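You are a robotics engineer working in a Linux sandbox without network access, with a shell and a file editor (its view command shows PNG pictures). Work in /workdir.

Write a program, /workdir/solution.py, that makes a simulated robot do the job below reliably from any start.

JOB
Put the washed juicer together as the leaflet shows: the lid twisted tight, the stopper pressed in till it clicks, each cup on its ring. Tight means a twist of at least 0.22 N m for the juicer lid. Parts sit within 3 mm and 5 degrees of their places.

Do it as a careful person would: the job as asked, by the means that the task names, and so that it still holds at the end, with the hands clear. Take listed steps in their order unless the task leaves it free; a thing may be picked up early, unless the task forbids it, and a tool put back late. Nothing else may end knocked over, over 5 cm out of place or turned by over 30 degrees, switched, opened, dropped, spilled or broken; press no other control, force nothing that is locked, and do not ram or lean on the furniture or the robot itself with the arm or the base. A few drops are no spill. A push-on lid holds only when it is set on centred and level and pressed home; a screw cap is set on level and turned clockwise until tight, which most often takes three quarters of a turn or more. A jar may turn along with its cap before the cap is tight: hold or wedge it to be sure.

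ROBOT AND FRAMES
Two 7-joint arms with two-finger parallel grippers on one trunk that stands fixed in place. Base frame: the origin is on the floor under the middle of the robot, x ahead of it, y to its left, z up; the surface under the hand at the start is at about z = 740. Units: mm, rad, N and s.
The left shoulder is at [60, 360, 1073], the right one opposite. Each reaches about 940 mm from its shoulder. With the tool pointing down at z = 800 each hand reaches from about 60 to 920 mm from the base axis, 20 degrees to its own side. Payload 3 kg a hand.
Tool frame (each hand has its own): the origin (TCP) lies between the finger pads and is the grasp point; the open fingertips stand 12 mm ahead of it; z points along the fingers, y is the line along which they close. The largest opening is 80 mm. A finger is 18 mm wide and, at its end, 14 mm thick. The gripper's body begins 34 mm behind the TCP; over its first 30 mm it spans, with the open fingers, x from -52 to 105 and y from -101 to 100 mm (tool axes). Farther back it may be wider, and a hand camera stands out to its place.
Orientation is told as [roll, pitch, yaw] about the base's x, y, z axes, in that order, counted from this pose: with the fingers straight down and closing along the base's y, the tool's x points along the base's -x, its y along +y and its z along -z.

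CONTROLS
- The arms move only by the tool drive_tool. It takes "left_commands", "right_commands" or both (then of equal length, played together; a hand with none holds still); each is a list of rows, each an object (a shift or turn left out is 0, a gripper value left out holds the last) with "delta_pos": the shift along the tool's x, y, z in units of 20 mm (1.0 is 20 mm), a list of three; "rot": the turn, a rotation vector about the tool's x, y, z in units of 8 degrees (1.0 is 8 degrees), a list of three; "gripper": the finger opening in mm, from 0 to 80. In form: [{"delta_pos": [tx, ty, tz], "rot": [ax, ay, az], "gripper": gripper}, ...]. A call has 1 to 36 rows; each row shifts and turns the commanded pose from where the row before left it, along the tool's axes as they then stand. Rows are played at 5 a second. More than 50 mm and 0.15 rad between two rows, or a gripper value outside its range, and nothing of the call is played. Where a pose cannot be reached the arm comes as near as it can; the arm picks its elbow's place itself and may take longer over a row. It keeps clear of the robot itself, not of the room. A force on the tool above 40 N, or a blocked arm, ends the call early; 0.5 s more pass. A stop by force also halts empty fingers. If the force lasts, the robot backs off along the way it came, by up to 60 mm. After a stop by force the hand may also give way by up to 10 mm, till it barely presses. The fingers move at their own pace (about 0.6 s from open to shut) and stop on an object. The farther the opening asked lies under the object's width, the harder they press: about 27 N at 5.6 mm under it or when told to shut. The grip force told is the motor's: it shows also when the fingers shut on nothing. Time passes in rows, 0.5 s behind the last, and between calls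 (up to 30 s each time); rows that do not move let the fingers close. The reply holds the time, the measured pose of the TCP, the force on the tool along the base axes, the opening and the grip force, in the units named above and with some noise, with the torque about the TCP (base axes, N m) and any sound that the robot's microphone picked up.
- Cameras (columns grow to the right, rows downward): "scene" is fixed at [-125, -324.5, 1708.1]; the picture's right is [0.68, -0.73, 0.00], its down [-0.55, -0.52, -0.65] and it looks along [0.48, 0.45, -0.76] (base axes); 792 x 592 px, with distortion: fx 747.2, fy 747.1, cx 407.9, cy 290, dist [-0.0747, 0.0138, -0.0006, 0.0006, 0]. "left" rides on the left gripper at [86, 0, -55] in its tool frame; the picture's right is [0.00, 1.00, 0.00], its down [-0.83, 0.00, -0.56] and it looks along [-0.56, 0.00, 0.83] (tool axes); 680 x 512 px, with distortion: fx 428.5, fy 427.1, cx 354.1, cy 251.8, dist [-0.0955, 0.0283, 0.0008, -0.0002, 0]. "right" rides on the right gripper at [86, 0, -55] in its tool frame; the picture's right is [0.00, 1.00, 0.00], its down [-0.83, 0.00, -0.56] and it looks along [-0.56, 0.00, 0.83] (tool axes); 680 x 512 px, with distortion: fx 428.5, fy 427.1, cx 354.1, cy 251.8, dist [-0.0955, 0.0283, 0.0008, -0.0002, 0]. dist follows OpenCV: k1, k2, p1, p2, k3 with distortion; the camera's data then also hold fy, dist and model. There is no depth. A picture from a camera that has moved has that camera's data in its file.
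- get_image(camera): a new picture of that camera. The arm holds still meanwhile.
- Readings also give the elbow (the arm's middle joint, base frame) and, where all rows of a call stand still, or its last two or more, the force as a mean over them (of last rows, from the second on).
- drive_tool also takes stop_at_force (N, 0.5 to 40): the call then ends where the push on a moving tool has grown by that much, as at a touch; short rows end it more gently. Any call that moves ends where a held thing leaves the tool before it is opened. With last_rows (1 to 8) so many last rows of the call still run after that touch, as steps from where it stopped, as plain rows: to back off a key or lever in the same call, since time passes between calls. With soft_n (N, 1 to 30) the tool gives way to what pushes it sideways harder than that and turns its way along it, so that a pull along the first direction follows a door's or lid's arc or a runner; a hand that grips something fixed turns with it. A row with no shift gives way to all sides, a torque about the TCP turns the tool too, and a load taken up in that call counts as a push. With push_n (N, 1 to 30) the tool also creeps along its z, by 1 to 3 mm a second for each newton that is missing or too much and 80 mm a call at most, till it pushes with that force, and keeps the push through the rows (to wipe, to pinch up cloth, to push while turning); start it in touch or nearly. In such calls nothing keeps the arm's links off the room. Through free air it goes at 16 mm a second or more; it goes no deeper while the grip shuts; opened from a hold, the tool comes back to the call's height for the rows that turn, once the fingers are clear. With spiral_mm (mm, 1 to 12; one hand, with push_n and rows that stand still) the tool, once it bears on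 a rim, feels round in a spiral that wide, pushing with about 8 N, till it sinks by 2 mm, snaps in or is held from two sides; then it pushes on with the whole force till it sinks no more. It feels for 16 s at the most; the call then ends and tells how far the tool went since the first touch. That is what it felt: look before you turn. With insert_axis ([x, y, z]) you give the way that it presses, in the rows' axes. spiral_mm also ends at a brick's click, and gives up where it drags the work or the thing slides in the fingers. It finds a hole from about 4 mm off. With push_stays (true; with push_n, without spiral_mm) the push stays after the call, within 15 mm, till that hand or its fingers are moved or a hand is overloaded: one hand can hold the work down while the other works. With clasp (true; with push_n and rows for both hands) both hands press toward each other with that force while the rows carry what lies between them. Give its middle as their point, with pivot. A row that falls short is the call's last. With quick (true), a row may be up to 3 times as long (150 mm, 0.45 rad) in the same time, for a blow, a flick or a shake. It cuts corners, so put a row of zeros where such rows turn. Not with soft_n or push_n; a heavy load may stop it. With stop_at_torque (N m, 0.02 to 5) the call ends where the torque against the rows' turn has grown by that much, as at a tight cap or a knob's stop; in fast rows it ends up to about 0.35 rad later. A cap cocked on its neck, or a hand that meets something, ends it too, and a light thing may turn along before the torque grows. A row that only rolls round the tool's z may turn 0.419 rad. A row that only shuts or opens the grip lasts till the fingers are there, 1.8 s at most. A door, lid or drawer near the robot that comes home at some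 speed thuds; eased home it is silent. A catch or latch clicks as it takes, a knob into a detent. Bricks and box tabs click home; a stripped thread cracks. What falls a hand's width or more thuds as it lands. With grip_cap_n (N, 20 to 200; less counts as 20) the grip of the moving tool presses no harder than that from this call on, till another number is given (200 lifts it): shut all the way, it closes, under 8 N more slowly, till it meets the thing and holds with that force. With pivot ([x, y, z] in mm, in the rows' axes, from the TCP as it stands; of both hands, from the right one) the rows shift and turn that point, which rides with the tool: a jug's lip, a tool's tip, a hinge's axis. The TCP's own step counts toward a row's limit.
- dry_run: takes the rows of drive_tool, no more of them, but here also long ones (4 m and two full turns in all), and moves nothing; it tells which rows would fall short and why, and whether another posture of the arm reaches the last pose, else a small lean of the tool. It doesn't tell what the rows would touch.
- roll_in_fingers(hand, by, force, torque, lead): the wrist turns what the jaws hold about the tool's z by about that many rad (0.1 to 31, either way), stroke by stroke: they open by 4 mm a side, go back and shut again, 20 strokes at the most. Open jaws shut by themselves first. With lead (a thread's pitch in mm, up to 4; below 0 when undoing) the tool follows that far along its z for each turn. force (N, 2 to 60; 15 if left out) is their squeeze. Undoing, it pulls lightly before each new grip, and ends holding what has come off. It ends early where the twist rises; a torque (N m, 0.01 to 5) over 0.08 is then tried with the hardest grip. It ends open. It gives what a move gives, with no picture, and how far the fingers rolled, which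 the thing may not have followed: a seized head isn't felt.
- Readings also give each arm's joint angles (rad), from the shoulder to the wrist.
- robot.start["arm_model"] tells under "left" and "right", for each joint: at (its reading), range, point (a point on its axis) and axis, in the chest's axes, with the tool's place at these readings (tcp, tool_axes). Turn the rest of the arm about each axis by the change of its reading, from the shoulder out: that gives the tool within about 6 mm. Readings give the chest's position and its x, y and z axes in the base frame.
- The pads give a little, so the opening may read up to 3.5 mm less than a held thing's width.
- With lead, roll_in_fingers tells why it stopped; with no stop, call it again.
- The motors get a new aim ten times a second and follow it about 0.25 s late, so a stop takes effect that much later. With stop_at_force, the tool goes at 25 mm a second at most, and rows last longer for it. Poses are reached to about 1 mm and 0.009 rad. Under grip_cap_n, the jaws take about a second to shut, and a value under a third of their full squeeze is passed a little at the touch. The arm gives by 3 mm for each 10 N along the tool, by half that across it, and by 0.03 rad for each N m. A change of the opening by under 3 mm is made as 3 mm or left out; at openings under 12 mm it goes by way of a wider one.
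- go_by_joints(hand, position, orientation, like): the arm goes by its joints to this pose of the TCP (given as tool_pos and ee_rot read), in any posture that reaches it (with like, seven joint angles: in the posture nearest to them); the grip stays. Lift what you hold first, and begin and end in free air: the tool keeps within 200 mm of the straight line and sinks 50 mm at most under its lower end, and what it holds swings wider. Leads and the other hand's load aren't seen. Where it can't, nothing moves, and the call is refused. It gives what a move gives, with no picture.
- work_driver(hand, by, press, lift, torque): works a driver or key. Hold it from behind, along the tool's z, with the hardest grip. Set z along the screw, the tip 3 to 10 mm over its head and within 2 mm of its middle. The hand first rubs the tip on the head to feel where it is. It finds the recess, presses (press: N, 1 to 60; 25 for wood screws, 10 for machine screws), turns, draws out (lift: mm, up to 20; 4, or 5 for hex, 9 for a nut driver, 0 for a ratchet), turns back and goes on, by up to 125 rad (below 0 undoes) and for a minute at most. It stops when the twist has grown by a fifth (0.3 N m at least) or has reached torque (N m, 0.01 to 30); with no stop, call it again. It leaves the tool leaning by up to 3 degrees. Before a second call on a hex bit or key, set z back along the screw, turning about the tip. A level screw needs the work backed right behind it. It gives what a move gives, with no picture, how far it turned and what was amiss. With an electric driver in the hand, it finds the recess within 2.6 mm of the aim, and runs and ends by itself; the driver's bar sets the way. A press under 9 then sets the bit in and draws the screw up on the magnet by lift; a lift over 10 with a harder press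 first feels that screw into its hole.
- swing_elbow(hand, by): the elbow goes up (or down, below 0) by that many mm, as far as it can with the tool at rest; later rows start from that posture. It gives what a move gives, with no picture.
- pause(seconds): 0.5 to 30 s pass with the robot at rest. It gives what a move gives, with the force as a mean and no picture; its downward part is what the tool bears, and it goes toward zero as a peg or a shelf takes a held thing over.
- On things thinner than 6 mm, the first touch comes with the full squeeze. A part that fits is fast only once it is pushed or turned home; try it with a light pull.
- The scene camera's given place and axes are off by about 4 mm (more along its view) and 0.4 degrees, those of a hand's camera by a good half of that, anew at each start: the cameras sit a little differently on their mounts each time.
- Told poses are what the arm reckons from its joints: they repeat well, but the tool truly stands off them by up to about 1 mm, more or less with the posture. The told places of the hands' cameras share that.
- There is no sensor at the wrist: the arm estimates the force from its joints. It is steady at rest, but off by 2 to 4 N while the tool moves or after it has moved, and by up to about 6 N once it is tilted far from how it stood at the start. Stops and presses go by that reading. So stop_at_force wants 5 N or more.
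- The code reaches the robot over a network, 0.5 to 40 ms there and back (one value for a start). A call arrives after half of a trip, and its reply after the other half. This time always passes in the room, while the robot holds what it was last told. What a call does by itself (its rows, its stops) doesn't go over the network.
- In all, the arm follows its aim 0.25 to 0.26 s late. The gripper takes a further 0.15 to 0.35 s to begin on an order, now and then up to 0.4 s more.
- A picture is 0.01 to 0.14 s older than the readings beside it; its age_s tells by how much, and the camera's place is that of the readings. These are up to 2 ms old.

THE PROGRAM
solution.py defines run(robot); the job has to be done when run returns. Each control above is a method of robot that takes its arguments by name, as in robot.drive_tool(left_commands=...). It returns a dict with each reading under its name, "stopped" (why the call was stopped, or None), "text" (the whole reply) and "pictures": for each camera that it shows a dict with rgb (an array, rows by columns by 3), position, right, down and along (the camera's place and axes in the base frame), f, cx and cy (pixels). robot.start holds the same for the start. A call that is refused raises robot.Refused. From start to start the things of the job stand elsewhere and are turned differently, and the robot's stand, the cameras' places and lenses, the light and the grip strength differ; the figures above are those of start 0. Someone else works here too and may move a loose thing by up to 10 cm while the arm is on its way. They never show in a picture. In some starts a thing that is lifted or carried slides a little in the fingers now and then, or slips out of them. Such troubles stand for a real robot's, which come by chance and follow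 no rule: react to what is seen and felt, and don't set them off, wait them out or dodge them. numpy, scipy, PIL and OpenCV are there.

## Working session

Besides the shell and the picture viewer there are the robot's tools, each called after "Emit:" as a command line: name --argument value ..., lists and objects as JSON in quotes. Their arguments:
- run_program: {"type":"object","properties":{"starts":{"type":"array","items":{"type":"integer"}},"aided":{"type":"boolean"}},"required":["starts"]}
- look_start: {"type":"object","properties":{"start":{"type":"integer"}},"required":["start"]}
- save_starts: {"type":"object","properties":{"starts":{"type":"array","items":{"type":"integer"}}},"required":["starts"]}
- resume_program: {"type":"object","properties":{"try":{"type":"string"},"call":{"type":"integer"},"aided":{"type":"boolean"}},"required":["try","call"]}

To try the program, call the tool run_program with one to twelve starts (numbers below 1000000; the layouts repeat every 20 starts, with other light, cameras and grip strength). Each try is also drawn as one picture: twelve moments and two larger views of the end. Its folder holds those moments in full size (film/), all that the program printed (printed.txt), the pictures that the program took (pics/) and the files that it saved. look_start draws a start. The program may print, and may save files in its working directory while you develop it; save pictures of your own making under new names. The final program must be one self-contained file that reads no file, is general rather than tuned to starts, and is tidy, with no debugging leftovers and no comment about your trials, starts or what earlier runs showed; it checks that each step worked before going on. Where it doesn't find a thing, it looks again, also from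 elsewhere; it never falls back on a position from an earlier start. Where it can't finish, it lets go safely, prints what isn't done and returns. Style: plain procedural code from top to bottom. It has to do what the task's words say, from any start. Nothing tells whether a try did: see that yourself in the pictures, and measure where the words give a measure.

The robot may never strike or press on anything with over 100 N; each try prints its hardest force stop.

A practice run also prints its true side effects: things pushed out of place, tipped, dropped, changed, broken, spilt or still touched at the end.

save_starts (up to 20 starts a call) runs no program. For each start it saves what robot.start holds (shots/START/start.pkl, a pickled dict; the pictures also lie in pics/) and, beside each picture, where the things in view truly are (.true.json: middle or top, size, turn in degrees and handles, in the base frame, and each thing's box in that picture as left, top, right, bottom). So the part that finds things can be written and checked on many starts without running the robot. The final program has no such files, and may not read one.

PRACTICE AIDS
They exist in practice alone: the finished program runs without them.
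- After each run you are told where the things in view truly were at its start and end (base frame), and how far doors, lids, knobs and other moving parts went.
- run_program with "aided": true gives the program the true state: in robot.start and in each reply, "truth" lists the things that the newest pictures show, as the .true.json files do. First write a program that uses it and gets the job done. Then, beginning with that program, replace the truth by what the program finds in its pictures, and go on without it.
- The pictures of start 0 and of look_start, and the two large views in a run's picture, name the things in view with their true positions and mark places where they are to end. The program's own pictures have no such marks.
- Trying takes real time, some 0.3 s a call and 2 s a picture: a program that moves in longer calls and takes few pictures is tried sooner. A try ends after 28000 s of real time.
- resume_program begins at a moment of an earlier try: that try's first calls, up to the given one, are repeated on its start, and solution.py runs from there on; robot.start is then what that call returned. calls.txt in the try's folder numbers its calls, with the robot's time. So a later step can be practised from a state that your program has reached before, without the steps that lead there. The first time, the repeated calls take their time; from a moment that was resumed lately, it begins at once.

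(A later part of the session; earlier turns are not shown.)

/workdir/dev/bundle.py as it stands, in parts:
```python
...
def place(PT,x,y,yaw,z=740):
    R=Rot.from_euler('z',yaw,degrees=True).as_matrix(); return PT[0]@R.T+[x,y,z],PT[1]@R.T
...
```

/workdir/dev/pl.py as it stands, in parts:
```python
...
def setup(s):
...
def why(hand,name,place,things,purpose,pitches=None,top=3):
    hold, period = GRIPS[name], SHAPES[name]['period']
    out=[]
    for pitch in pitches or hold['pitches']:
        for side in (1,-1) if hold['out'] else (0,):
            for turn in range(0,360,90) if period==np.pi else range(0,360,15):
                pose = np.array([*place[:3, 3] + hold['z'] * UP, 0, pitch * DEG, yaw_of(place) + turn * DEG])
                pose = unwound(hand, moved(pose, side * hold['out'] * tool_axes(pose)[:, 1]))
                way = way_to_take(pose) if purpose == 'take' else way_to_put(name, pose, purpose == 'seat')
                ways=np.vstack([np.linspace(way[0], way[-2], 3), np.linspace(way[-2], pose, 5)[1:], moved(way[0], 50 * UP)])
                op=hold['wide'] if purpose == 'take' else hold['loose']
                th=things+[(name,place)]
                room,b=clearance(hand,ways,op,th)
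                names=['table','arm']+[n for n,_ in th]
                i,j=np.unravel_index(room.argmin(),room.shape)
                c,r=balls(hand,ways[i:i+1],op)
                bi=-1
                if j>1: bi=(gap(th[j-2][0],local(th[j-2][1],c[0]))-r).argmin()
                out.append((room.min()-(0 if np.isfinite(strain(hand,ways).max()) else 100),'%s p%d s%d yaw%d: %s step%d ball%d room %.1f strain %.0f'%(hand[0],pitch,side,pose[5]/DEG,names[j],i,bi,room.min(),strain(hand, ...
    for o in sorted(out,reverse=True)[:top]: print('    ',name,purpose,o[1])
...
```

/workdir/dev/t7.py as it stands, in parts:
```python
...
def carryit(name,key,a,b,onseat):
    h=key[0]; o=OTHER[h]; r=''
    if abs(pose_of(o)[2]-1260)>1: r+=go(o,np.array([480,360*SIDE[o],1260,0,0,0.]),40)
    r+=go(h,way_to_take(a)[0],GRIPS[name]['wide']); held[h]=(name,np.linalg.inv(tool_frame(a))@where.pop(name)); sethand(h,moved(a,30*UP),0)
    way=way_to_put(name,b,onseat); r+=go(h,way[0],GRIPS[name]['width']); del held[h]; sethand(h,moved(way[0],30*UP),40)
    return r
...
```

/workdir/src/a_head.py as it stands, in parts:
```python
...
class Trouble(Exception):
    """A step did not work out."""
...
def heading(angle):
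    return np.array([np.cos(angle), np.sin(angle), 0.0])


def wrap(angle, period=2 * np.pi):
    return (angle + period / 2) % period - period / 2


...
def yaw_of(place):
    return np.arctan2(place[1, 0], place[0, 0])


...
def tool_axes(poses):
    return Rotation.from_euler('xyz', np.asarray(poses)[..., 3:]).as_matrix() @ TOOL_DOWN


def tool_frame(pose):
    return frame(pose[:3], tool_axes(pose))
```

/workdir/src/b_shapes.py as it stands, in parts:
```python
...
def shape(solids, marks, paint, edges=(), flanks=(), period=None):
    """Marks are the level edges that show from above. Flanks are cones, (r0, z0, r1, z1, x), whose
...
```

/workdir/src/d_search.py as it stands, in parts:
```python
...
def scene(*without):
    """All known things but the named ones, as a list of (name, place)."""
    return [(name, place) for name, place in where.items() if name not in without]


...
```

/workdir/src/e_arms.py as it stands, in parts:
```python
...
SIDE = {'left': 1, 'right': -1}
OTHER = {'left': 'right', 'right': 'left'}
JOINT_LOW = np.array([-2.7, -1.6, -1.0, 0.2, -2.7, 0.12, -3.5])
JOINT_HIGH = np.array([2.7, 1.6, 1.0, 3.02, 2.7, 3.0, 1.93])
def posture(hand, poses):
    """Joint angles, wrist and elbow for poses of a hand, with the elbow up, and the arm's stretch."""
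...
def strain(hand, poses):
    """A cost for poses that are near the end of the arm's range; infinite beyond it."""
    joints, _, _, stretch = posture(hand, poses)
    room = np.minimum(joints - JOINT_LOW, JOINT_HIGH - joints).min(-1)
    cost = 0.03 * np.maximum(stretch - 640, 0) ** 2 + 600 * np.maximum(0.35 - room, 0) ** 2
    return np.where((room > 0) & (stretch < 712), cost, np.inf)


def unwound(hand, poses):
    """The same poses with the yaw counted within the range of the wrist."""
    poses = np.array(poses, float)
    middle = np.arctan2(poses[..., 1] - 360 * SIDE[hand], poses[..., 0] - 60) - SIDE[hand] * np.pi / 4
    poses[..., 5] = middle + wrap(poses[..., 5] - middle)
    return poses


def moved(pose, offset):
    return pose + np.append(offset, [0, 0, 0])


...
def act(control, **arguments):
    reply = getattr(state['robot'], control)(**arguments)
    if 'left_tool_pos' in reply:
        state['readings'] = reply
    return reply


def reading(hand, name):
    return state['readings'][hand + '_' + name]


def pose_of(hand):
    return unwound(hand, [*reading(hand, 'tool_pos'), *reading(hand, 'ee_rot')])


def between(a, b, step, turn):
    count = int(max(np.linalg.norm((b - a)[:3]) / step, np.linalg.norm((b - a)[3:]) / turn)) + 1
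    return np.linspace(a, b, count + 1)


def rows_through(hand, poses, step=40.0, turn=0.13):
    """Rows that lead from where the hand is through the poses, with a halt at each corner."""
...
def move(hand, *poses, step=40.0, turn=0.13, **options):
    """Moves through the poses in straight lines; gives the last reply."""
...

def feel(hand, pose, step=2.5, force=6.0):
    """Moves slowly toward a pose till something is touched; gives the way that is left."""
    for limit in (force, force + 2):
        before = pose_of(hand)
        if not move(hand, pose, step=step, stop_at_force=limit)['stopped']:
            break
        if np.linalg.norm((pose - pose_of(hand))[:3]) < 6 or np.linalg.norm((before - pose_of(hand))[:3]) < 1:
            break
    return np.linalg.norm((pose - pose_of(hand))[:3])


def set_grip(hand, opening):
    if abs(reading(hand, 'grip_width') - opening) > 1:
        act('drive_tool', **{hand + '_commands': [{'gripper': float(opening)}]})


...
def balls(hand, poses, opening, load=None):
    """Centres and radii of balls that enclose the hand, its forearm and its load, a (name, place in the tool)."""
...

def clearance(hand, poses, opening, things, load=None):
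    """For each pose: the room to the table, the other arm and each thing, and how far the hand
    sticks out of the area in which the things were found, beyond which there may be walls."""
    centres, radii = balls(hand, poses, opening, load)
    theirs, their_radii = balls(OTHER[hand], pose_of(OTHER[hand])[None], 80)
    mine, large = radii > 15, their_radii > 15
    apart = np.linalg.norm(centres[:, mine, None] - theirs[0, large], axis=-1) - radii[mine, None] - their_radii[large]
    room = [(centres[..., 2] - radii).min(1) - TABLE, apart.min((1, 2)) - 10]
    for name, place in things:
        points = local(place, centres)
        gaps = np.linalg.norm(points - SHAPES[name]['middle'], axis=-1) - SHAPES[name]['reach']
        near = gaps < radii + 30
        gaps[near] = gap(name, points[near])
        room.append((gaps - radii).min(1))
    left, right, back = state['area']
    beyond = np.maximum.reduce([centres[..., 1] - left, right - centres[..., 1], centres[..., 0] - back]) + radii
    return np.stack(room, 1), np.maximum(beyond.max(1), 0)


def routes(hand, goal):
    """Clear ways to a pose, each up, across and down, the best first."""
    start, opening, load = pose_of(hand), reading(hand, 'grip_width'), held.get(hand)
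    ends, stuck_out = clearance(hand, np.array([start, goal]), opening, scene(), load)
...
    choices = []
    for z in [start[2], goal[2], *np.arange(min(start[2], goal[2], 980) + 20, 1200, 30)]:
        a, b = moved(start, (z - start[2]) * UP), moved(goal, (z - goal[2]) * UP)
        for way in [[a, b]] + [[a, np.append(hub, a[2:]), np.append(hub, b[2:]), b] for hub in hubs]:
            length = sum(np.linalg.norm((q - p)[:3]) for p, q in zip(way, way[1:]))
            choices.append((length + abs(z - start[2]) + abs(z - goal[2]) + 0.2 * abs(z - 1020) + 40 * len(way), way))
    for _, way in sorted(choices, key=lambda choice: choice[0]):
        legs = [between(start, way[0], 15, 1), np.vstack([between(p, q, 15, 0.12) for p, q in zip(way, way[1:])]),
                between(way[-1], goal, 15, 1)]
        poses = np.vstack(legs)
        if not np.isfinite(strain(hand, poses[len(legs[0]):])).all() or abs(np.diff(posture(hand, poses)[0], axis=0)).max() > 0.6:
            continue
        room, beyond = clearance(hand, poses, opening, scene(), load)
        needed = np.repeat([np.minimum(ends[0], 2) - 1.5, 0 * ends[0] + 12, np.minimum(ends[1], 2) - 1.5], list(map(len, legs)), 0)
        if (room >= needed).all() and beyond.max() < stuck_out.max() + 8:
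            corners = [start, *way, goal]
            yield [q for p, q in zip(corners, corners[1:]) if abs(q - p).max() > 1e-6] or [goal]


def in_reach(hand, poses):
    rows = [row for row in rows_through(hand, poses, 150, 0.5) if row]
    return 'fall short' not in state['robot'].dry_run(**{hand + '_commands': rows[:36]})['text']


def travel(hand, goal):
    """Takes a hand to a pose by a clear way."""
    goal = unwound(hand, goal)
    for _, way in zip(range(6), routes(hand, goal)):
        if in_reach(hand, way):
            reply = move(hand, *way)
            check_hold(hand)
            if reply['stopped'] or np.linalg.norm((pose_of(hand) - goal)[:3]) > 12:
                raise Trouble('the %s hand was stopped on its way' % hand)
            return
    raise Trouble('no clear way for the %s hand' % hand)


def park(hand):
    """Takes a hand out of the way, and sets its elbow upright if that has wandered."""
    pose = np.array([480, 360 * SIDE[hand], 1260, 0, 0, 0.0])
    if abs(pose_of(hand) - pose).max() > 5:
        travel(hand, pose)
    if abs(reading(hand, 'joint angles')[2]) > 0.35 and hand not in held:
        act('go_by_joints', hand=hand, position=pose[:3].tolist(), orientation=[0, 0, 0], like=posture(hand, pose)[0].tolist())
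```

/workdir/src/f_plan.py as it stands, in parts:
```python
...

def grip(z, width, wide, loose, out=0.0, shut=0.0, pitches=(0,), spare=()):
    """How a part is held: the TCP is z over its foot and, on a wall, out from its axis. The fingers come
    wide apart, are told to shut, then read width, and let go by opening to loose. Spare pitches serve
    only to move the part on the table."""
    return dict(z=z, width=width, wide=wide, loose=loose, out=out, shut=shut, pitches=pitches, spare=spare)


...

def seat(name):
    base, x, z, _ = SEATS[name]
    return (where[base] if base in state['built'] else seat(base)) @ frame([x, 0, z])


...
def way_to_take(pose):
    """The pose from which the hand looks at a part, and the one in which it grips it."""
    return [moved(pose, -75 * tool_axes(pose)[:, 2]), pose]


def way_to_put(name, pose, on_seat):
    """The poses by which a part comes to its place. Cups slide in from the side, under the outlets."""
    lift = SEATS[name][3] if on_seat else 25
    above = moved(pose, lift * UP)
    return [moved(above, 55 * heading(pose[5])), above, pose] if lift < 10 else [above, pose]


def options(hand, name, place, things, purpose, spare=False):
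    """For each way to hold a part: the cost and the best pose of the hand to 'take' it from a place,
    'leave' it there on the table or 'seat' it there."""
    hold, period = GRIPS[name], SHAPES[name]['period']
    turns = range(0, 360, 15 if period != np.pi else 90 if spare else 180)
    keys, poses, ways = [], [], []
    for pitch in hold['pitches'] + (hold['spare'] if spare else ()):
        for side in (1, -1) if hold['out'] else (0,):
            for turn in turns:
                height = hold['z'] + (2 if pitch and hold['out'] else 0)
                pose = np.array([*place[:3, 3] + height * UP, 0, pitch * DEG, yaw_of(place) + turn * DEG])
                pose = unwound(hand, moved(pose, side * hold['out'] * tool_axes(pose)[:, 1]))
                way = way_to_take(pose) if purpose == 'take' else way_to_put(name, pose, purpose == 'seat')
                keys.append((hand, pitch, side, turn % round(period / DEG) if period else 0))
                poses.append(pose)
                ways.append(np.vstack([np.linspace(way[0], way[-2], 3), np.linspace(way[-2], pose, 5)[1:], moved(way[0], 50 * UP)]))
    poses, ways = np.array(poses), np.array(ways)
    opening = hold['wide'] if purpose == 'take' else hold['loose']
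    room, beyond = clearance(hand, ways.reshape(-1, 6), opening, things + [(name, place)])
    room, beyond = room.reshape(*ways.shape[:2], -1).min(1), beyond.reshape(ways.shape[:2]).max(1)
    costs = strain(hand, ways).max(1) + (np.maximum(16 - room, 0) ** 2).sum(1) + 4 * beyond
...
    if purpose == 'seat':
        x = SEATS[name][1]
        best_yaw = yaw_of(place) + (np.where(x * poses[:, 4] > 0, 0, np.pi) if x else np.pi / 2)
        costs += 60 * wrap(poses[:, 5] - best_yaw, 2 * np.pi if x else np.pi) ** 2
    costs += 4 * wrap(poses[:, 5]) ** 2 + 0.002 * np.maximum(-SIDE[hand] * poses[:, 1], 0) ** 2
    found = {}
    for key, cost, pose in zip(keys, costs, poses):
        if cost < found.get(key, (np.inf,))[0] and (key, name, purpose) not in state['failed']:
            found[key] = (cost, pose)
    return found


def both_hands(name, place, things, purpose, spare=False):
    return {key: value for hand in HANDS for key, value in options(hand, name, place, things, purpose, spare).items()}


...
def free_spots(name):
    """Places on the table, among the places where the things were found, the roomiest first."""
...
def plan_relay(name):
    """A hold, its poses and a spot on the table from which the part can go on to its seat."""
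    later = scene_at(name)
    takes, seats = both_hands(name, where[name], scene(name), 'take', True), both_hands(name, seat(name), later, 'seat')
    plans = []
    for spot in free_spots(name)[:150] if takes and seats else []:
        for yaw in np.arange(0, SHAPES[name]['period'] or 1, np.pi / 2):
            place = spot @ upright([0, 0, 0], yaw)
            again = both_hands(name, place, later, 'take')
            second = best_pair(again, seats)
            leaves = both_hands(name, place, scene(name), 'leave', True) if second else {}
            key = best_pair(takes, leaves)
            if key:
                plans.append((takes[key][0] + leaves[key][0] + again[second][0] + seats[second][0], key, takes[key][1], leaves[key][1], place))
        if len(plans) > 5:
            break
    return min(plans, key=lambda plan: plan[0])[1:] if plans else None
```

```bash
cd /workdir; sed -n '/^def run/,$p' runs/013_start0/solution.py | head -32; head -32 runs/013_start0/printed.txt | cut -c1-200| sed 's/err \[[^]]*\] \[[^]]*\]//'; grep -n -i "grip" runs/006_start0/printed.txt | cut -c1-200 | head -8; ls runs/013_start0/pics | head -4; head -c 600 runs/013_start0/calls.txt
```

```text
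def run(robot):
    begin(robot)
    M = np.array([520.0, 149.5, 0]); by = -93.0
    T = M + 82.5 * az(by)
    move('right', [480, -100, 1000], ori(D(by + 180), D(-15)), grip=0)
    move('right', T + Z * 915 + 3 * az(by)); snap('right', 'h0')
    rel('right', -Z * 28, step=4, stop_at_force=6); snap('right', 'h1'); truth('pulp gate', 'juicer bowl')
    r = rel('right', -Z * 1.0, still=2)
    for i in range(14):
        r = rel('left', -Z * 1.5, still=2, tag='press'); print('     R', r['right_ft_force'], r['right_tool_pos'])
        if i % 2 or 'click' in r['text']: snap('left', 'stop_g%d' % i); truth('spout stopper', 'juicer bowl')
        if r['left_ft_force'][2] > 33 or 'click' in r['text']: break
    print(r['text'])
    move('left', pose('left')[0] + Z * 1, still=2); grip('left', 40); rel('left', Z * 40 - 10 * az(by)); rel('right', Z * 40 + 10 * az(by)); snap('left', 's1'); snap('right', 's2'); truth('pulp gate', 'spout stopper', 'juicer bowl')
    move('left', [480, 400, 1050], ori())
    move('right', [520, -100, 1050])
    # hopper
    H = at('feed hopper'); R = ori(D(60)); u = -R[:, 1]
    move('right', H + 42.25 * u + Z * 1000, R, grip=25); move('right', H + 42.25 * u + Z * 830); snap('right', 'hop_a'); H = at('feed hopper')
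    move('right', H + 42.25 * u + Z * 805); move('right', H + 42.25 * u + Z * 790.5, step=10); grip('right', 0); rel('right', Z * 40, step=15); snap('right', 'hop_b'); truth('feed hopper')
    rel('right', Z * 220); move('right', M + 42.25 * u + Z * 1050); move('right', M + 42.25 * u + Z * 1035); snap('right', 'hop_c'); truth('feed hopper')
    rel('right', M - at('feed hopper')); snap('right', 'hop_d'); truth('feed hopper')
    rel('right', -Z * 40, step=5, stop_at_force=6); snap('right', 'hop_e'); truth('feed hopper', 'juicer lid')
    grip('right', 20); rel('right', Z * 50); snap('right', 'hop_f'); truth('feed hopper', 'juicer lid')
    H = at('food pusher')
    move('right', H + Z * 1080, ori(D(20)), grip=50); move('right', H + Z * 880); snap('right', 'pu_a'); H = at('food pusher')
    move('right', H + Z * 850); move('right', H + Z * 822, step=10); grip('right', 0); rel('right', Z * 40, step=15); snap('right', 'pu_b'); truth('food pusher')
    rel('right', Z * 250); move('right', M + Z * 1110); move('right', M + Z * 1095); snap('right', 'pu_c'); truth('food pusher')
    rel('right', M - at('food pusher')); snap('right', 'pu_d'); truth('food pusher')
    rel('right', -Z * 100, step=5, stop_at_force=6); snap('right', 'pu_e'); truth('food pusher', 'feed hopper')
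    grip('right', 40); rel('right', Z * 50); snap('right', 'pu_f'); truth('food pusher', 'feed hopper')
    for h, name, yaw0, yaw1, d in (('right', 'pulp cup', -70, -90, az(-90)), ('left', 'juice cup', 90, 90, az(90))):
move r [ 480.5 -100.3  999.6]  F [-0.5, -0.3, -1.1] T [-0.12, -0.21, -0.07] w 0.0 21.1 t 288.3 
move r [515.7  63.5 914.3]  F [-0.4, -0.7, -1.2] T [-0.14, -0.17, -0.01] w 0.0 20.8 t 290.1 
move r [516.   63.8 893.1]  F [1.2, -0.2, 1.0] T [-0.16, 0.05, 0.06] w 0.0 21.3 t 292.2 stopped in row 7 (right hand): the force on the tool changed by as much as was as
   TRUE pulp gate [517.0, 68.0, 864.0] -92.0 1 [848.0, 880.0]
   TRUE juicer bowl [517.0, 153.0, 860.0] -92.0 0 [835.0, 885.0]
move r [515.7  64.2 893.1]  F [0.3, -0.7, 1.7] T [-0.14, -0.13, 0.01] w 0.0 20.0 t 293.4 
press l [523.7 238.5 878.8]  F [-1.5, 2.2, 3.5] T [-0.25, -0.06, -0.07] w 20.8 26.7 t 294.5 
     R [0.2, -0.7, 1.6] [515.7, 64.2, 893.1]
press l [523.8 238.5 878.7]  F [-3.2, 2.0, 8.7] T [-0.25, -0.02, -0.07] w 20.8 26.8 t 295.6 
     R [0.4, -0.6, 1.6] [515.7, 64.1, 893.1]
   TRUE spout stopper [524.0, 239.0, 866.0] 156.0 0 [854.0, 878.0]
   TRUE juicer bowl [517.0, 153.0, 860.0] -92.0 0 [835.0, 885.0]
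press l [523.9 238.4 878.7]  F [-4.2, 2.2, 11.2] T [-0.24, -0.01, -0.08] w 20.8 27.1 t 296.8 
     R [0.3, -0.7, 1.5] [515.6, 64.1, 893.1]
press l [524.  238.5 878.5]  F [-5.6, 2.3, 15.9] T [-0.24, 0.02, -0.08] w 20.8 27.2 t 297.9 
     R [0.4, -0.8, 2.1] [515.5, 64.1, 893.4]
   TRUE spout stopper [524.0, 239.0, 866.0] 156.0 0 [854.0, 878.0]
   TRUE juicer bowl [517.0, 153.0, 860.0] -92.0 0 [835.0, 885.0]
press l [524.1 238.5 878.3]  F [-6.3, 2.3, 18.4] T [-0.26, 0.04, -0.09] w 20.8 27.1 t 299.1 
     R [0.2, -1.0, 2.7] [515.7, 64.0, 893.6]
press l [524.2 238.6 878.2]  F [-6.9, 2.2, 20.9] T [-0.25, 0.07, -0.09] w 20.8 27.0 t 300.2 
     R [0.1, -1.2, 3.5] [515.6, 64.0, 893.9]
   TRUE spout stopper [525.0, 239.0, 866.0] 156.0 0 [854.0, 878.0]
   TRUE juicer bowl [517.0, 153.0, 860.0] -92.0 1 [834.0, 886.0]
press l [524.3 238.7 877.9]  F [-5.9, 0.4, 22.9] T [-0.29, 0.07, -0.08] w 20.8 26.9 t 301.4 
     R [0.1, -1.4, 4.4] [515.8, 64.0, 894.6]
press l [524.2 238.5 877.2]  F [-7.2, 0.3, 27.3] T [-0.31, 0.12, -0.08] w 20.8 27.4 t 302.6 heard: snap
     R [0.1, -1.2, 5.6] [515.4, 64.1, 895.0]
   TRUE spout stopper [525.0, 239.0, 865.0] 156.0 0 [853.0, 877.0]
   TRUE juicer bowl [517.0, 153.0, 861.0] -92.0 1 [834.0, 888.0]
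press l [524.3 238.5 877.1]  F [-7.3, 0.2, 28.4] T [-0.31, 0.13, -0.09] w 20.8 26.8 t 303.7 
     R [0.0, -1.2, 5.9] [515.4, 64.1, 895.2]
2:grip l [568.7 151.2 875.4]  F [-1.1, 1.3, 2.9] T [-0.15, -0.2, -0.35] w 14.1 0.0 t 63.9 
12:grip l [559.6 484.8 757.4]  F [-0.5, 2.1, 1.6] T [-0.27, 0.04, -0.22] w 27.2 27.1 t 74.8 
23:grip l [522.9 151.2 879.1]  F [0.8, 0.1, 1.5] T [0.1, 0.03, -0.2] w 41.0 0.1 t 84.4 
33:grip l [350.8 420.6 800.7]  F [-1.5, 1.4, 2.9] T [-0.03, -0.14, -0.06] w 4.2 27.9 t 93.8 
44:grip l [520.2 191.7 899.8]  F [0.1, 0.4, 1.9] T [0.15, 0.07, -0.1] w 14.1 0.0 t 105.0 
54:grip l [472.1 412.8 807.2]  F [0.1, 2.3, 2.7] T [-0.4, -0.01, -0.16] w 3.2 27.2 t 113.4 
65:grip l [520.7 187.8 906.6]  F [-0.7, 1.8, 2.6] T [-0.07, -0.11, -0.15] w 14.1 0.1 t 124.0 
75:grip l [301.2 120.  812. ]  F [-0.9, 1.2, 2.0] T [-0.1, -0.17, -0.25] w 21.4 27.1 t 132.4 
303_left.json
303_left.png
306_right.json
306_right.png
1 0.1 s dry_run
2 0.1 s dry_run
3 0.1 s dry_run
4 1.2 s drive_tool
5 3.4 s drive_tool
6 3.4 s get_image
7 6.0 s drive_tool
8 6.0 s get_image
9 10.3 s drive_tool
10 10.3 s get_image
11 13.3 s drive_tool
12 13.3 s get_image
13 15.4 s drive_tool
14 17.6 s drive_tool
15 17.6 s get_image
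16 19.8 s drive_tool
17 19.8 s get_image
18 24.1 s drive_tool
19 24.1 s get_image
20 26.8 s drive_tool
21 28.2 s drive_tool
22 29.5 s drive_tool
23 30.2 s drive_tool
24 30.9 s drive_tool
25 31.7 s drive_tool
26 32.4 s drive_tool
27 33.1 s drive_tool
28 33.9 s drive_tool
29 34.6 s drive_tool
30 35.3 s drive_tool
31 
```

```bash
cd /workdir; export OMP_NUM_THREADS=1 OPENBLAS_NUM_THREADS=1
python - <<'EOF'
p='src/e_arms.py'; s=open(p).read()
s=s.replace("""JOINT_LOW =""","""PARKED = {hand: np.array([480, 360 * SIDE[hand], 1260, 0, 0, 0.0]) for hand in HANDS}
JOINT_LOW =""")
s=s.replace("""        state['readings'] = reply
""","""        state['readings'] = reply
        state['snapped'] |= 'heard: snap' in reply['text']
""")
old=s[s.index("def feel("):s.index("def set_grip")]
s=s.replace(old,'''def feel(hand, pose, step=5.0, force=6.0):
    """Moves slowly toward a pose till something is touched; gives the way that is left. As the force
    reading is noisy, a stop counts as a touch only if a second push gets no farther."""
    left = np.inf
    for _ in range(5):
        stopped = move(hand, pose, step=step, stop_at_force=force)['stopped']
        before, left = left, np.linalg.norm((pose - pose_of(hand))[:3])
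        if not stopped or left < 4.5 or before - left < 1.5:
            break
    check_hold(hand)
    return left


def nudge(hand, up):
    """Raises the aim of the hand, or lowers it; against something that gives a steady push."""
    return act('drive_tool', **{hand + '_commands': rows_through(hand, [moved(pose_of(hand), up * UP)], 15) + [{}]})


def check_hold(hand):
    if hand in held and (reading(hand, 'grip_width') < 1.2 or reading(hand, 'finger_force') < 1.5):
        name, inside = held.pop(hand)
        state['lost'][name] = (tool_frame(pose_of(hand)) @ inside)[:3, 3]
        raise Trouble('the %s is not in the %s hand' % (name, hand))


''')
s=s.replace("def clearance(hand, poses, opening, things, load=None):","def clearance(hand, poses, opening, things, other, load=None):")
s=s.replace("balls(OTHER[hand], pose_of(OTHER[hand])[None], 80)","balls(OTHER[hand], other[None], 80)")
old=s[s.index("def routes("):s.index("def in_reach")]
s=s.replace(old,'''def routes(hand, goal):
    """Clear ways to a pose, each up or down, across, and up or down, the best first. Those that come
    near the other arm or stick out of the work area are left till last."""
    start = pose_of(hand)
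    around = (reading(hand, 'grip_width'), scene(), pose_of(OTHER[hand]), held.get(hand))
    ends, stuck_out = clearance(hand, np.array([start, goal]), *around)
    hubs = [(start + goal)[:2] / 2, [480, 200 * SIDE[hand]], [0.5 * min(start[0], goal[0]) + 180, (start + goal)[1] / 2]]
    choices, doubtful = [], []
    for z in [start[2], goal[2], *np.arange(min(start[2], goal[2], 980) + 20, 1200, 30)]:
        a, b = moved(start, (z - start[2]) * UP), moved(goal, (z - goal[2]) * UP)
        bends = [[a, np.append(hub, a[2:]), np.append(hub, last[2:]), last] for hub in hubs for last in (b, np.maximum(b, goal))]
        for way in [[a, b]] + bends:
            length = sum(np.linalg.norm((q - p)[:3]) for p, q in zip([start, *way], [*way, goal]))
            choices.append((length + 0.2 * abs(z - 1020) + 40 * len(way), way))
    for _, way in sorted(choices, key=lambda choice: choice[0]):
        legs = [between(start, way[0], 15, 1), np.vstack([between(p, q, 15, 0.12) for p, q in zip(way, way[1:])]),
                between(way[-1], goal, 15, 1)]
        poses = np.vstack(legs)
        if not np.isfinite(strain(hand, poses[len(legs[0]):])).all() or abs(np.diff(posture(hand, poses)[0], axis=0)).max() > 0.6:
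            continue
        room, beyond = clearance(hand, poses, *around)
        across = np.append(110, np.full(room.shape[1] - 1, 12))
        short = (np.repeat([np.minimum(ends[0], 2) - 1.5, across, np.minimum(ends[1], 2) - 1.5], list(map(len, legs)), 0) - room).max(0)
        doubt = max(short[1], beyond.max() - stuck_out.max() - 8)
        corners = [start, *way, goal]
        corners = [q for p, q in zip(corners, corners[1:]) if abs(q - p).max() > 1e-6] or [goal]
        if np.delete(short, 1).max() <= 0:
            if doubt <= 0:
                yield corners
            elif doubt < 60:
                doubtful.append((doubt, corners))
    yield from [corners for _, corners in sorted(doubtful, key=lambda entry: entry[0])]


''')
s=s.replace("for _, way in zip(range(6), routes(hand, goal)):","for _, way in zip(range(12), routes(hand, goal)):")
s=s.replace("    pose = np.array([480, 360 * SIDE[hand], 1260, 0, 0, 0.0])\n","    pose = PARKED[hand]\n")
open(p,'w').write(s)

p='src/f_plan.py'; s=open(p).read()
old=s[s.index("def grip("):s.index("def seat(name)")]
s=s.replace(old,'''def grip(z, wide, loose, out=0.0, shut=0.0, pitch=0, spare=(-30, -15, 15, 30)):
    """How a part is held: the TCP is z over its foot and, on a wall, out from its axis. The fingers come
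    wide apart, are told to shut, and let go by opening to loose. The spare pitches of the hand serve
    only to move the part on the table."""
    return dict(z=z, wide=wide, loose=loose, out=out, shut=shut, pitch=pitch, spare=spare)


GRIPS = {
    'bowl': grip(40, 28, 14, out=48.25, spare=(-45, -30, -15, 15, 30)),
    'seal': grip(18, 54, 39, shut=32.5),
    'cage': grip(60.5, 24, 14, out=43.4),
    'strainer': grip(68.5, 24, 14, out=37.8),
    'auger': grip(72, 45, 40),
    'lid': grip(81, 72, 70),
    'gate': grip(35, 48, 40, pitch=-15, spare=(-30, 0, 15, 30)),
    'stopper': grip(25, 44, 38, pitch=-15, spare=(-30, 0, 15, 30)),
    'hopper': grip(50.5, 25, 16, out=42.25),
    'pusher': grip(82, 50, 42),
    'pulp cup': grip(63, 80, 76, pitch=55, spare=(-25, 0, 25)),
    'juice cup': grip(63, 80, 76, pitch=55, spare=(-25, 0, 25)),
}

# In the order of the leaflet: the part on which it sits, its x and z there, the height over its seat
# at which it is clear of everything, and the one at which it is about to enter a narrow fit.
SEATS = {
    'bowl': ('motor', 0, 95, 60, 14),
    'seal': ('motor', 0, 95.3, 65, 36),
    'cage': ('bowl', 0, 4, 75, 52),
    'strainer': ('bowl', 0, 4, 85, 22),
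    'auger': ('motor', 0, 108, 85, 30),
    'lid': ('bowl', 0, 40, 75, 17),
    'gate': ('bowl', 82.5, 13, 50, 22),
    'stopper': ('bowl', -90, 18, 45, 16),
    'hopper': ('lid', 0, 83, 45, 17),
    'pusher': ('lid', 0, 52.5, 100, 50),
    'pulp cup': ('motor', 100, 6.3, 30, 4),
    'juice cup': ('motor', -100, 6.3, 30, 4),
}


''')
s=s.replace("base, x, z, _ = SEATS[name]","base, x, z = SEATS[name][:3]")
old=s[s.index("def way_to_put("):s.index("def both_hands")]
s=s.replace(old,'''def way_to_put(name, pose, on_seat):
    """The poses by which a part comes to its place. Cups slide in from the side, under the outlets."""
    high, low = [moved(pose, lift * UP) for lift in (SEATS[name][3:] if on_seat else (45, 12))]
    if on_seat and 'cup' in name:
        return [moved(high, 55 * heading(pose[5])), moved(low, 55 * heading(pose[5])), low, pose]
    return [high, low, pose]


def options(hand, name, place, things, purpose, spare=False):
    """For each way to hold a part: the cost and the best pose of the hand to 'take' it from a place,
    'leave' it there on the table or 'seat' it there."""
    hold, period = GRIPS[name], SHAPES[name]['period']
    keys, poses, ways = [], [], []
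    for pitch in (hold['pitch'], *hold['spare']) if spare else (hold['pitch'],):
        for side in (1, -1) if hold['out'] else (0,):
            for turn in range(0, 360, 180 if name == 'gate' and not spare else 15):
                height = hold['z'] + (2 if pitch and hold['out'] else 0)
                pose = np.array([*place[:3, 3] + height * UP, 0, pitch * DEG, yaw_of(place) + turn * DEG])
                pose = unwound(hand, moved(pose, side * hold['out'] * tool_axes(pose)[:, 1]))
                way = way_to_take(pose) if purpose == 'take' else way_to_put(name, pose, purpose == 'seat')
                way = [moved(way[0], 40 * UP), *way]
                keys.append((hand, pitch, side, turn % round(period / DEG) if period else 0))
                poses.append(pose)
                ways.append(np.vstack([np.linspace(p, q, 2, endpoint=False) for p, q in zip(way, way[1:])] + [pose]))
    poses, ways = np.array(poses), np.array(ways)
    opening = hold['wide'] if purpose == 'take' else hold['loose']
    room, beyond = clearance(hand, ways.reshape(-1, 6), opening, things + [(name, place)], PARKED[OTHER[hand]])
    room, beyond = room.reshape(*ways.shape[:2], -1).min(1), beyond.reshape(ways.shape[:2]).max(1)
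    tight = np.maximum(16 - room, 0) ** 2
    costs = strain(hand, ways).max(1) + tight.sum(1) - tight[:, [0, -1]].min(0).sum() + 4 * beyond
    costs[(room[:, :-1].min(1) < (-1 if purpose == 'seat' else 2.5)) | (room[:, -1] < 0.3)] = np.inf
    costs += 4 * wrap(poses[:, 5]) ** 2 + 0.002 * np.maximum(-SIDE[hand] * poses[:, 1], 0) ** 2
    costs += 60 * (poses[:, 4] - hold['pitch'] * DEG) ** 2
    if name == 'gate':
        costs += 200 * wrap(poses[:, 5] - yaw_of(place), np.pi / 2) ** 2
    if purpose == 'seat':
        x = SEATS[name][1]
        best_yaw = yaw_of(place) + ((0 if x * hold['pitch'] > 0 else np.pi) if x else np.pi / 2)
        costs += 60 * wrap(poses[:, 5] - best_yaw, 2 * np.pi if x else np.pi) ** 2
    found = {}
    for key, cost, pose in zip(keys, costs, poses):
        if cost < found.get(key, (np.inf,))[0] and (key, name, purpose) not in state['failed']:
            found[key] = (cost, pose)
    return found


''')
s=s.replace("free_spots(name)[:150]","free_spots(name)[:120:2]").replace("if len(plans) > 5:","if len(plans) > 3:")
open(p,'w').write(s)

for p in ('dev/pl.py','dev/t7.py'):
    s=open(p).read().replace("scene(), load)","scene(), pose_of(OTHER[hand]), load)").replace("clearance(hand,ways,op,th)","clearance(hand,ways,op,th,PARKED[OTHER[hand]])").replace("hold['pitches']","[hold['pitch']]").replace("GRIPS[name]['width']","20")
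    open(p,'w').write(s)
EOF
cd dev; (python t7.py 20 21 22 23 24 25 26 27 28 29 > /tmp/o1 2>&1 &  python t7.py 30 31 32 33 34 35 36 37 38 39 > /tmp/o2 2>&1; wait); cat /tmp/o1 /tmp/o2 | cut -c1-330
```

```text
20 bow:l0 sea:l15 cag:l76 str:l19 aug:l52 lid:l16 RELAY(gate l15->[527, -75]) gat:r22 sto:l91 hop:r0 pus:l12 pul:r0 jui:l3 15s
21 bow:l0 sea:l30 cag:l65 str:l25 aug:l51 lid:r0 gat:r297 sto:l127 hop:r19 pus:l18 pul:r0 jui:l2 12s
22 bow:l3 sea:l257 cag:l3 str:l5 aug:l2 lid:r0 RELAY(gate r0->[516, -61]) gat:r25 sto:l61 hop:r5 pus:r7 pul:r5 jui:l7 12s
23 bow:l1 sea:r29 cag:l42 str:l23 aug:r23 lid:r40 gat:r13 sto:l21 hop:r2 pus:r12 pul:r3 jui:l3 11s
24 bow:l0 sea:l35 cag:l10 str:l17 aug:r22 lid:r0 RELAY(gate l0->[368, -90]) gat:r39 sto:r11 hop:r0 pus:r26 pul:r0 jui:l13 11s
25 EARLY!NORELAY gate bow:l0 EARLY!NORELAY gate sea:r41 EARLY!NORELAY gate cag:l3 EARLY!NORELAY gate str:l11 EARLY!NORELAY gate aug:l2 EARLY!NORELAY gate lid:r0 RELAY!NORELAY gate !FAIL gate 0 1 sto:l21 hop:r0 pus:r32 pul:r1 jui:l0 10s
26 EARLY(gate r15->[440, 228]) bow:l3 sea:r116 cag:r15 str:l45 aug:r28 lid:r0 gat:r104 sto:l20 hop:r33 pus:r39 pul:r0 jui:l3 11s
27 bow:l3 sea:l27 cag:r43 str:l28 RELAY(auger r30->[346, -116]) aug:l27 lid:r0 RELAY(gate r-30->[346, -66]) gat:r40 RELAY(stopper r15->[346, -66]) sto:l27 hop:r12 pus:r19 pul:r0 jui:l3 15s
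28 bow:l4 sea:l41 cag:l6 str:l30 aug:l5 lid:r0 gat:r85 sto:l12 hop:r1 pus:l43 pul:r0 jui:l0 10s
29 bow:l14 sea:l9 cag:l2 str:l13 aug:l24 lid:r0 gat:r97 sto:l7 hop:r43 pus:l139 pul:r4 jui:l5 12s
30 EARLY!NORELAY gate bow:l3 EARLY!NORELAY gate sea:r40 EARLY!NORELAY gate cag:l70 EARLY!NORELAY gate str:l72 EARLY!NORELAY gate aug:l17 EARLY!NORELAY gate lid:r6 RELAY!NORELAY gate !FAIL gate 0 1 sto:l23 hop:l46 pus:r14 pul:r3 jui:l2 15s
31 bow:l3 sea:r29 cag:l43 str:l48 aug:r49 lid:r0 RELAY(gate l0->[420, 172]) gat:r59 sto:l29 hop:r2 pus:r9 pul:r0 jui:l2 12s
32 RELAY(bowl l-30->[792, 399]) bow:l4 sea:l15 cag:l3 str:l15 aug:l136 RELAY(lid r-15->[567, 174]) lid:l0 gat:r30 sto:l234 RELAY(hopper r0->[567, 199]) hop:l2 pus:l49 pul:r14 jui:l11 23s
33 bow:l3 sea:r132 cag:l16 str:l57 aug:r13 lid:r3 gat:r73 RELAY(stopper r0->[355, 117]) sto:l32 hop:r18 pus:r2 pul:r1 jui:l0 11s
34 bow:l0 sea:l32 cag:l30 str:l19 aug:r16 lid:r0 RELAY(gate l15->[444, 108]) gat:r32 sto:l13 hop:r0 pus:r31 pul:r2 jui:l44 14s
35 bow:l3 sea:r0 cag:l72 str:l26 aug:r51 lid:r6 RELAY(gate r15->[466, -184]) gat:r39 sto:l29 hop:r11 pus:l7 pul:r0 jui:l7 14s
36 bow:l1 sea:r57 cag:l14 str:l0 aug:r18 lid:r0 gat:r30 sto:l45 hop:r15 pus:r13 pul:r1 jui:l0 12s
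37 bow:l3 sea:l51 cag:l2 str:l12 aug:r25 lid:r0 RELAY(gate l15->[437, 119]) gat:l39 sto:r95 hop:r44 pus:r1 pul:r0 RELAY(juice cup l25->[437, 119]) jui:r34 12s
38 bow:l4 sea:l8 cag:l33 str:r23 aug:r4 lid:r0 gat:r26 sto:l40 hop:r1 pus:r28 pul:r0 jui:l6 10s
39 bow:l1 sea:l53 cag:l22 str:l70 aug:r48 lid:r0 RELAY(gate r-30->[442, -183]) gat:r39 sto:l7 hop:r4 pus:l4 pul:r3 jui:l4 12s
```

```bash
cd /workdir; export OMP_NUM_THREADS=1 OPENBLAS_NUM_THREADS=1
sed -i 's/for turn in range(0,360,90) if period==np.pi else range(0,360,15):/for turn in range(0,360,15):/' dev/pl.py
cat > dev/t8.py <<'EOF'
from pl import *
for s,n in [(25,'gate'),(30,'gate')]:
    setup(s); print(s,n,where[n][:2,3].round(), yaw_of(where[n])/DEG, len(both_hands(n,where[n],scene(n),'take',True)))
    print([ (k,int(v[0])) for k,v in both_hands(n,where[n],scene(n),'take',True).items()])
    for h in ['right']: why(h,n,where[n],scene(n),'take',pitches=(0,7,-7,15,-15,22,30,-30,45,-45),top=8)
EOF
cd dev; python t8.py
```

```text
25 gate [725. -10.] 26.182009156975255 0
[]
     gate take r p-7 s0 yaw221: motor step6 ball51 room 0.3 strain 130
     gate take r p-7 s0 yaw146: motor step6 ball50 room -1.2 strain 52
     gate take r p-15 s0 yaw146: leaflet step6 ball52 room -2.3 strain 119
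     gate take r p15 s0 yaw-33: motor step6 ball52 room -2.9 strain 119
     gate take r p-7 s0 yaw161: leaflet step6 ball52 room -3.4 strain 72
     gate take r p22 s0 yaw-48: leaflet step6 ball32 room -4.7 strain 97
     gate take r p0 s0 yaw221: motor step6 ball51 room -5.0 strain 57
     gate take r p-7 s0 yaw206: leaflet step6 ball52 room -7.6 strain 107
30 gate [635.   6.] -36.775135466189546 0
[]
     gate take r p22 s0 yaw23: motor step6 ball52 room 2.4 strain 132
     gate take r p22 s0 yaw-21: motor step6 ball52 room 2.3 strain 19
     gate take r p22 s0 yaw8: leaflet step6 ball51 room 0.9 strain 103
     gate take r p22 s0 yaw-6: leaflet step6 ball51 room 0.5 strain 60
     gate take r p15 s0 yaw-6: motor step6 ball52 room -1.3 strain 7
     gate take r p15 s0 yaw8: motor step6 ball52 room -2.0 strain 19
     gate take r p0 s0 yaw218: motor step6 ball46 room -3.8 strain 5
     gate take r p0 s0 yaw143: leaflet step6 ball52 room -3.9 strain 0
```

```bash
cd /workdir; export OMP_NUM_THREADS=1 OPENBLAS_NUM_THREADS=1
cat > dev/t8.py <<'EOF'
from pl import *
for s,n in [(25,'gate'),(30,'gate')]:
    setup(s); P=where[n]; th=scene(n)
    for rolls,offs,dz in (((0,),(0,),0),((0,),(0,-4,4),0),((0,-10,10,-20,20),(0,),0),((0,-10,10,-20,20),(0,-4,4),0),((0,),(0,-4,4),2.5)):
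        poses=[];keys=[]
        for r in rolls:
          for o in offs:
            for p in np.arange(-45,46,5):
                for y in range(0,360,10):
                    q=unwound('right',[*P[:3,3]+(35+dz)*UP+o*heading(y*DEG),r*DEG,p*DEG,y*DEG]); poses.append(q); keys.append((r,o,int(p),y))
        poses=np.array(poses); room=np.concatenate([clearance('right',c,48,th,PARKED['left'])[0].min(1) for c in np.array_split(poses,20)])
        room[~np.isfinite(strain('right',poses))]=-99
        print(s,rolls,offs,dz,[(keys[k],round(room[k],1)) for k in np.argsort(-room)[:4]])
EOF
cd dev; python t8.py | sed 's/np.float64//g'; ls ../runs/013_start0/*.png | head -30
```

```text
25 (0,) (0,) 0 [((0, 0, 20, 320), (2.3)), ((0, 0, -10, 150), (1.4)), ((0, 0, 20, 330), (1.3)), ((0, 0, 15, 320), (0.9))]
25 (0,) (0, -4, 4) 0 [((0, -4, -10, 230), (3.1)), ((0, -4, -15, 140), (2.6)), ((0, 0, 20, 320), (2.3)), ((0, -4, -5, 150), (2.2))]
25 (0, -10, 10, -20, 20) (0,) 0 [((20, 0, 35, 330), (9.8)), ((20, 0, 35, 340), (9.8)), ((10, 0, 30, 330), (8.9)), ((20, 0, 30, 340), (6.2))]
25 (0, -10, 10, -20, 20) (0, -4, 4) 0 [((20, 0, 35, 330), (9.8)), ((20, 0, 35, 340), (9.8)), ((20, -4, 35, 340), (9.7)), ((10, 0, 30, 330), (8.9))]
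25 (0,) (0, -4, 4) 2.5 [((0, -4, -15, 140), (4.0)), ((0, -4, -10, 230), (3.9)), ((0, 0, 20, 320), (3.7)), ((0, 0, 20, 330), (3.7))]
30 (0,) (0,) 0 [((0, 0, 20, 0), (1.0)), ((0, 0, 20, 350), (0.6)), ((0, 0, 20, 10), (0.5)), ((0, 0, 25, 20), (0.3))]
30 (0,) (0, -4, 4) 0 [((0, -4, 25, 20), (4.1)), ((0, -4, 25, 340), (3.4)), ((0, -4, 20, 0), (2.3)), ((0, -4, 15, 0), (1.6))]
30 (0, -10, 10, -20, 20) (0,) 0 [((-10, 0, 25, 20), (4.0)), ((10, 0, 25, 340), (2.9)), ((20, 0, 30, 330), (2.0)), ((-20, 0, 25, 20), (2.0))]
30 (0, -10, 10, -20, 20) (0, -4, 4) 0 [((20, -4, 30, 330), (5.5)), ((10, -4, 25, 340), (4.4)), ((-10, -4, 25, 20), (4.4)), ((10, -4, 25, 330), (4.3))]
30 (0,) (0, -4, 4) 2.5 [((0, -4, 25, 20), (5.5)), ((0, -4, 25, 340), (4.8)), ((0, -4, 20, 0), (4.6)), ((0, -4, 20, 350), (3.9))]
../runs/013_start0/film.png
../runs/013_start0/h0.png
../runs/013_start0/h1.png
../runs/013_start0/hop_a.png
../runs/013_start0/hop_b.png
../runs/013_start0/hop_c.png
../runs/013_start0/hop_d.png
../runs/013_start0/hop_e.png
../runs/013_start0/hop_f.png
../runs/013_start0/left_cup_a.png
../runs/013_start0/left_cup_b.png
../runs/013_start0/left_cup_c.png
../runs/013_start0/left_cup_d.png
../runs/013_start0/left_cup_e.png
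../runs/013_start0/left_cup_f.png
../runs/013_start0/left_cup_g.png
../runs/013_start0/pu_a.png
../runs/013_start0/pu_b.png
../runs/013_start0/pu_c.png
../runs/013_start0/pu_d.png
../runs/013_start0/pu_e.png
../runs/013_start0/pu_f.png
../runs/013_start0/right_cup_a.png
../runs/013_start0/right_cup_b.png
../runs/013_start0/right_cup_c.png
../runs/013_start0/right_cup_d.png
../runs/013_start0/right_cup_e.png
../runs/013_start0/right_cup_f.png
../runs/013_start0/right_cup_g.png
../runs/013_start0/s1.png
```

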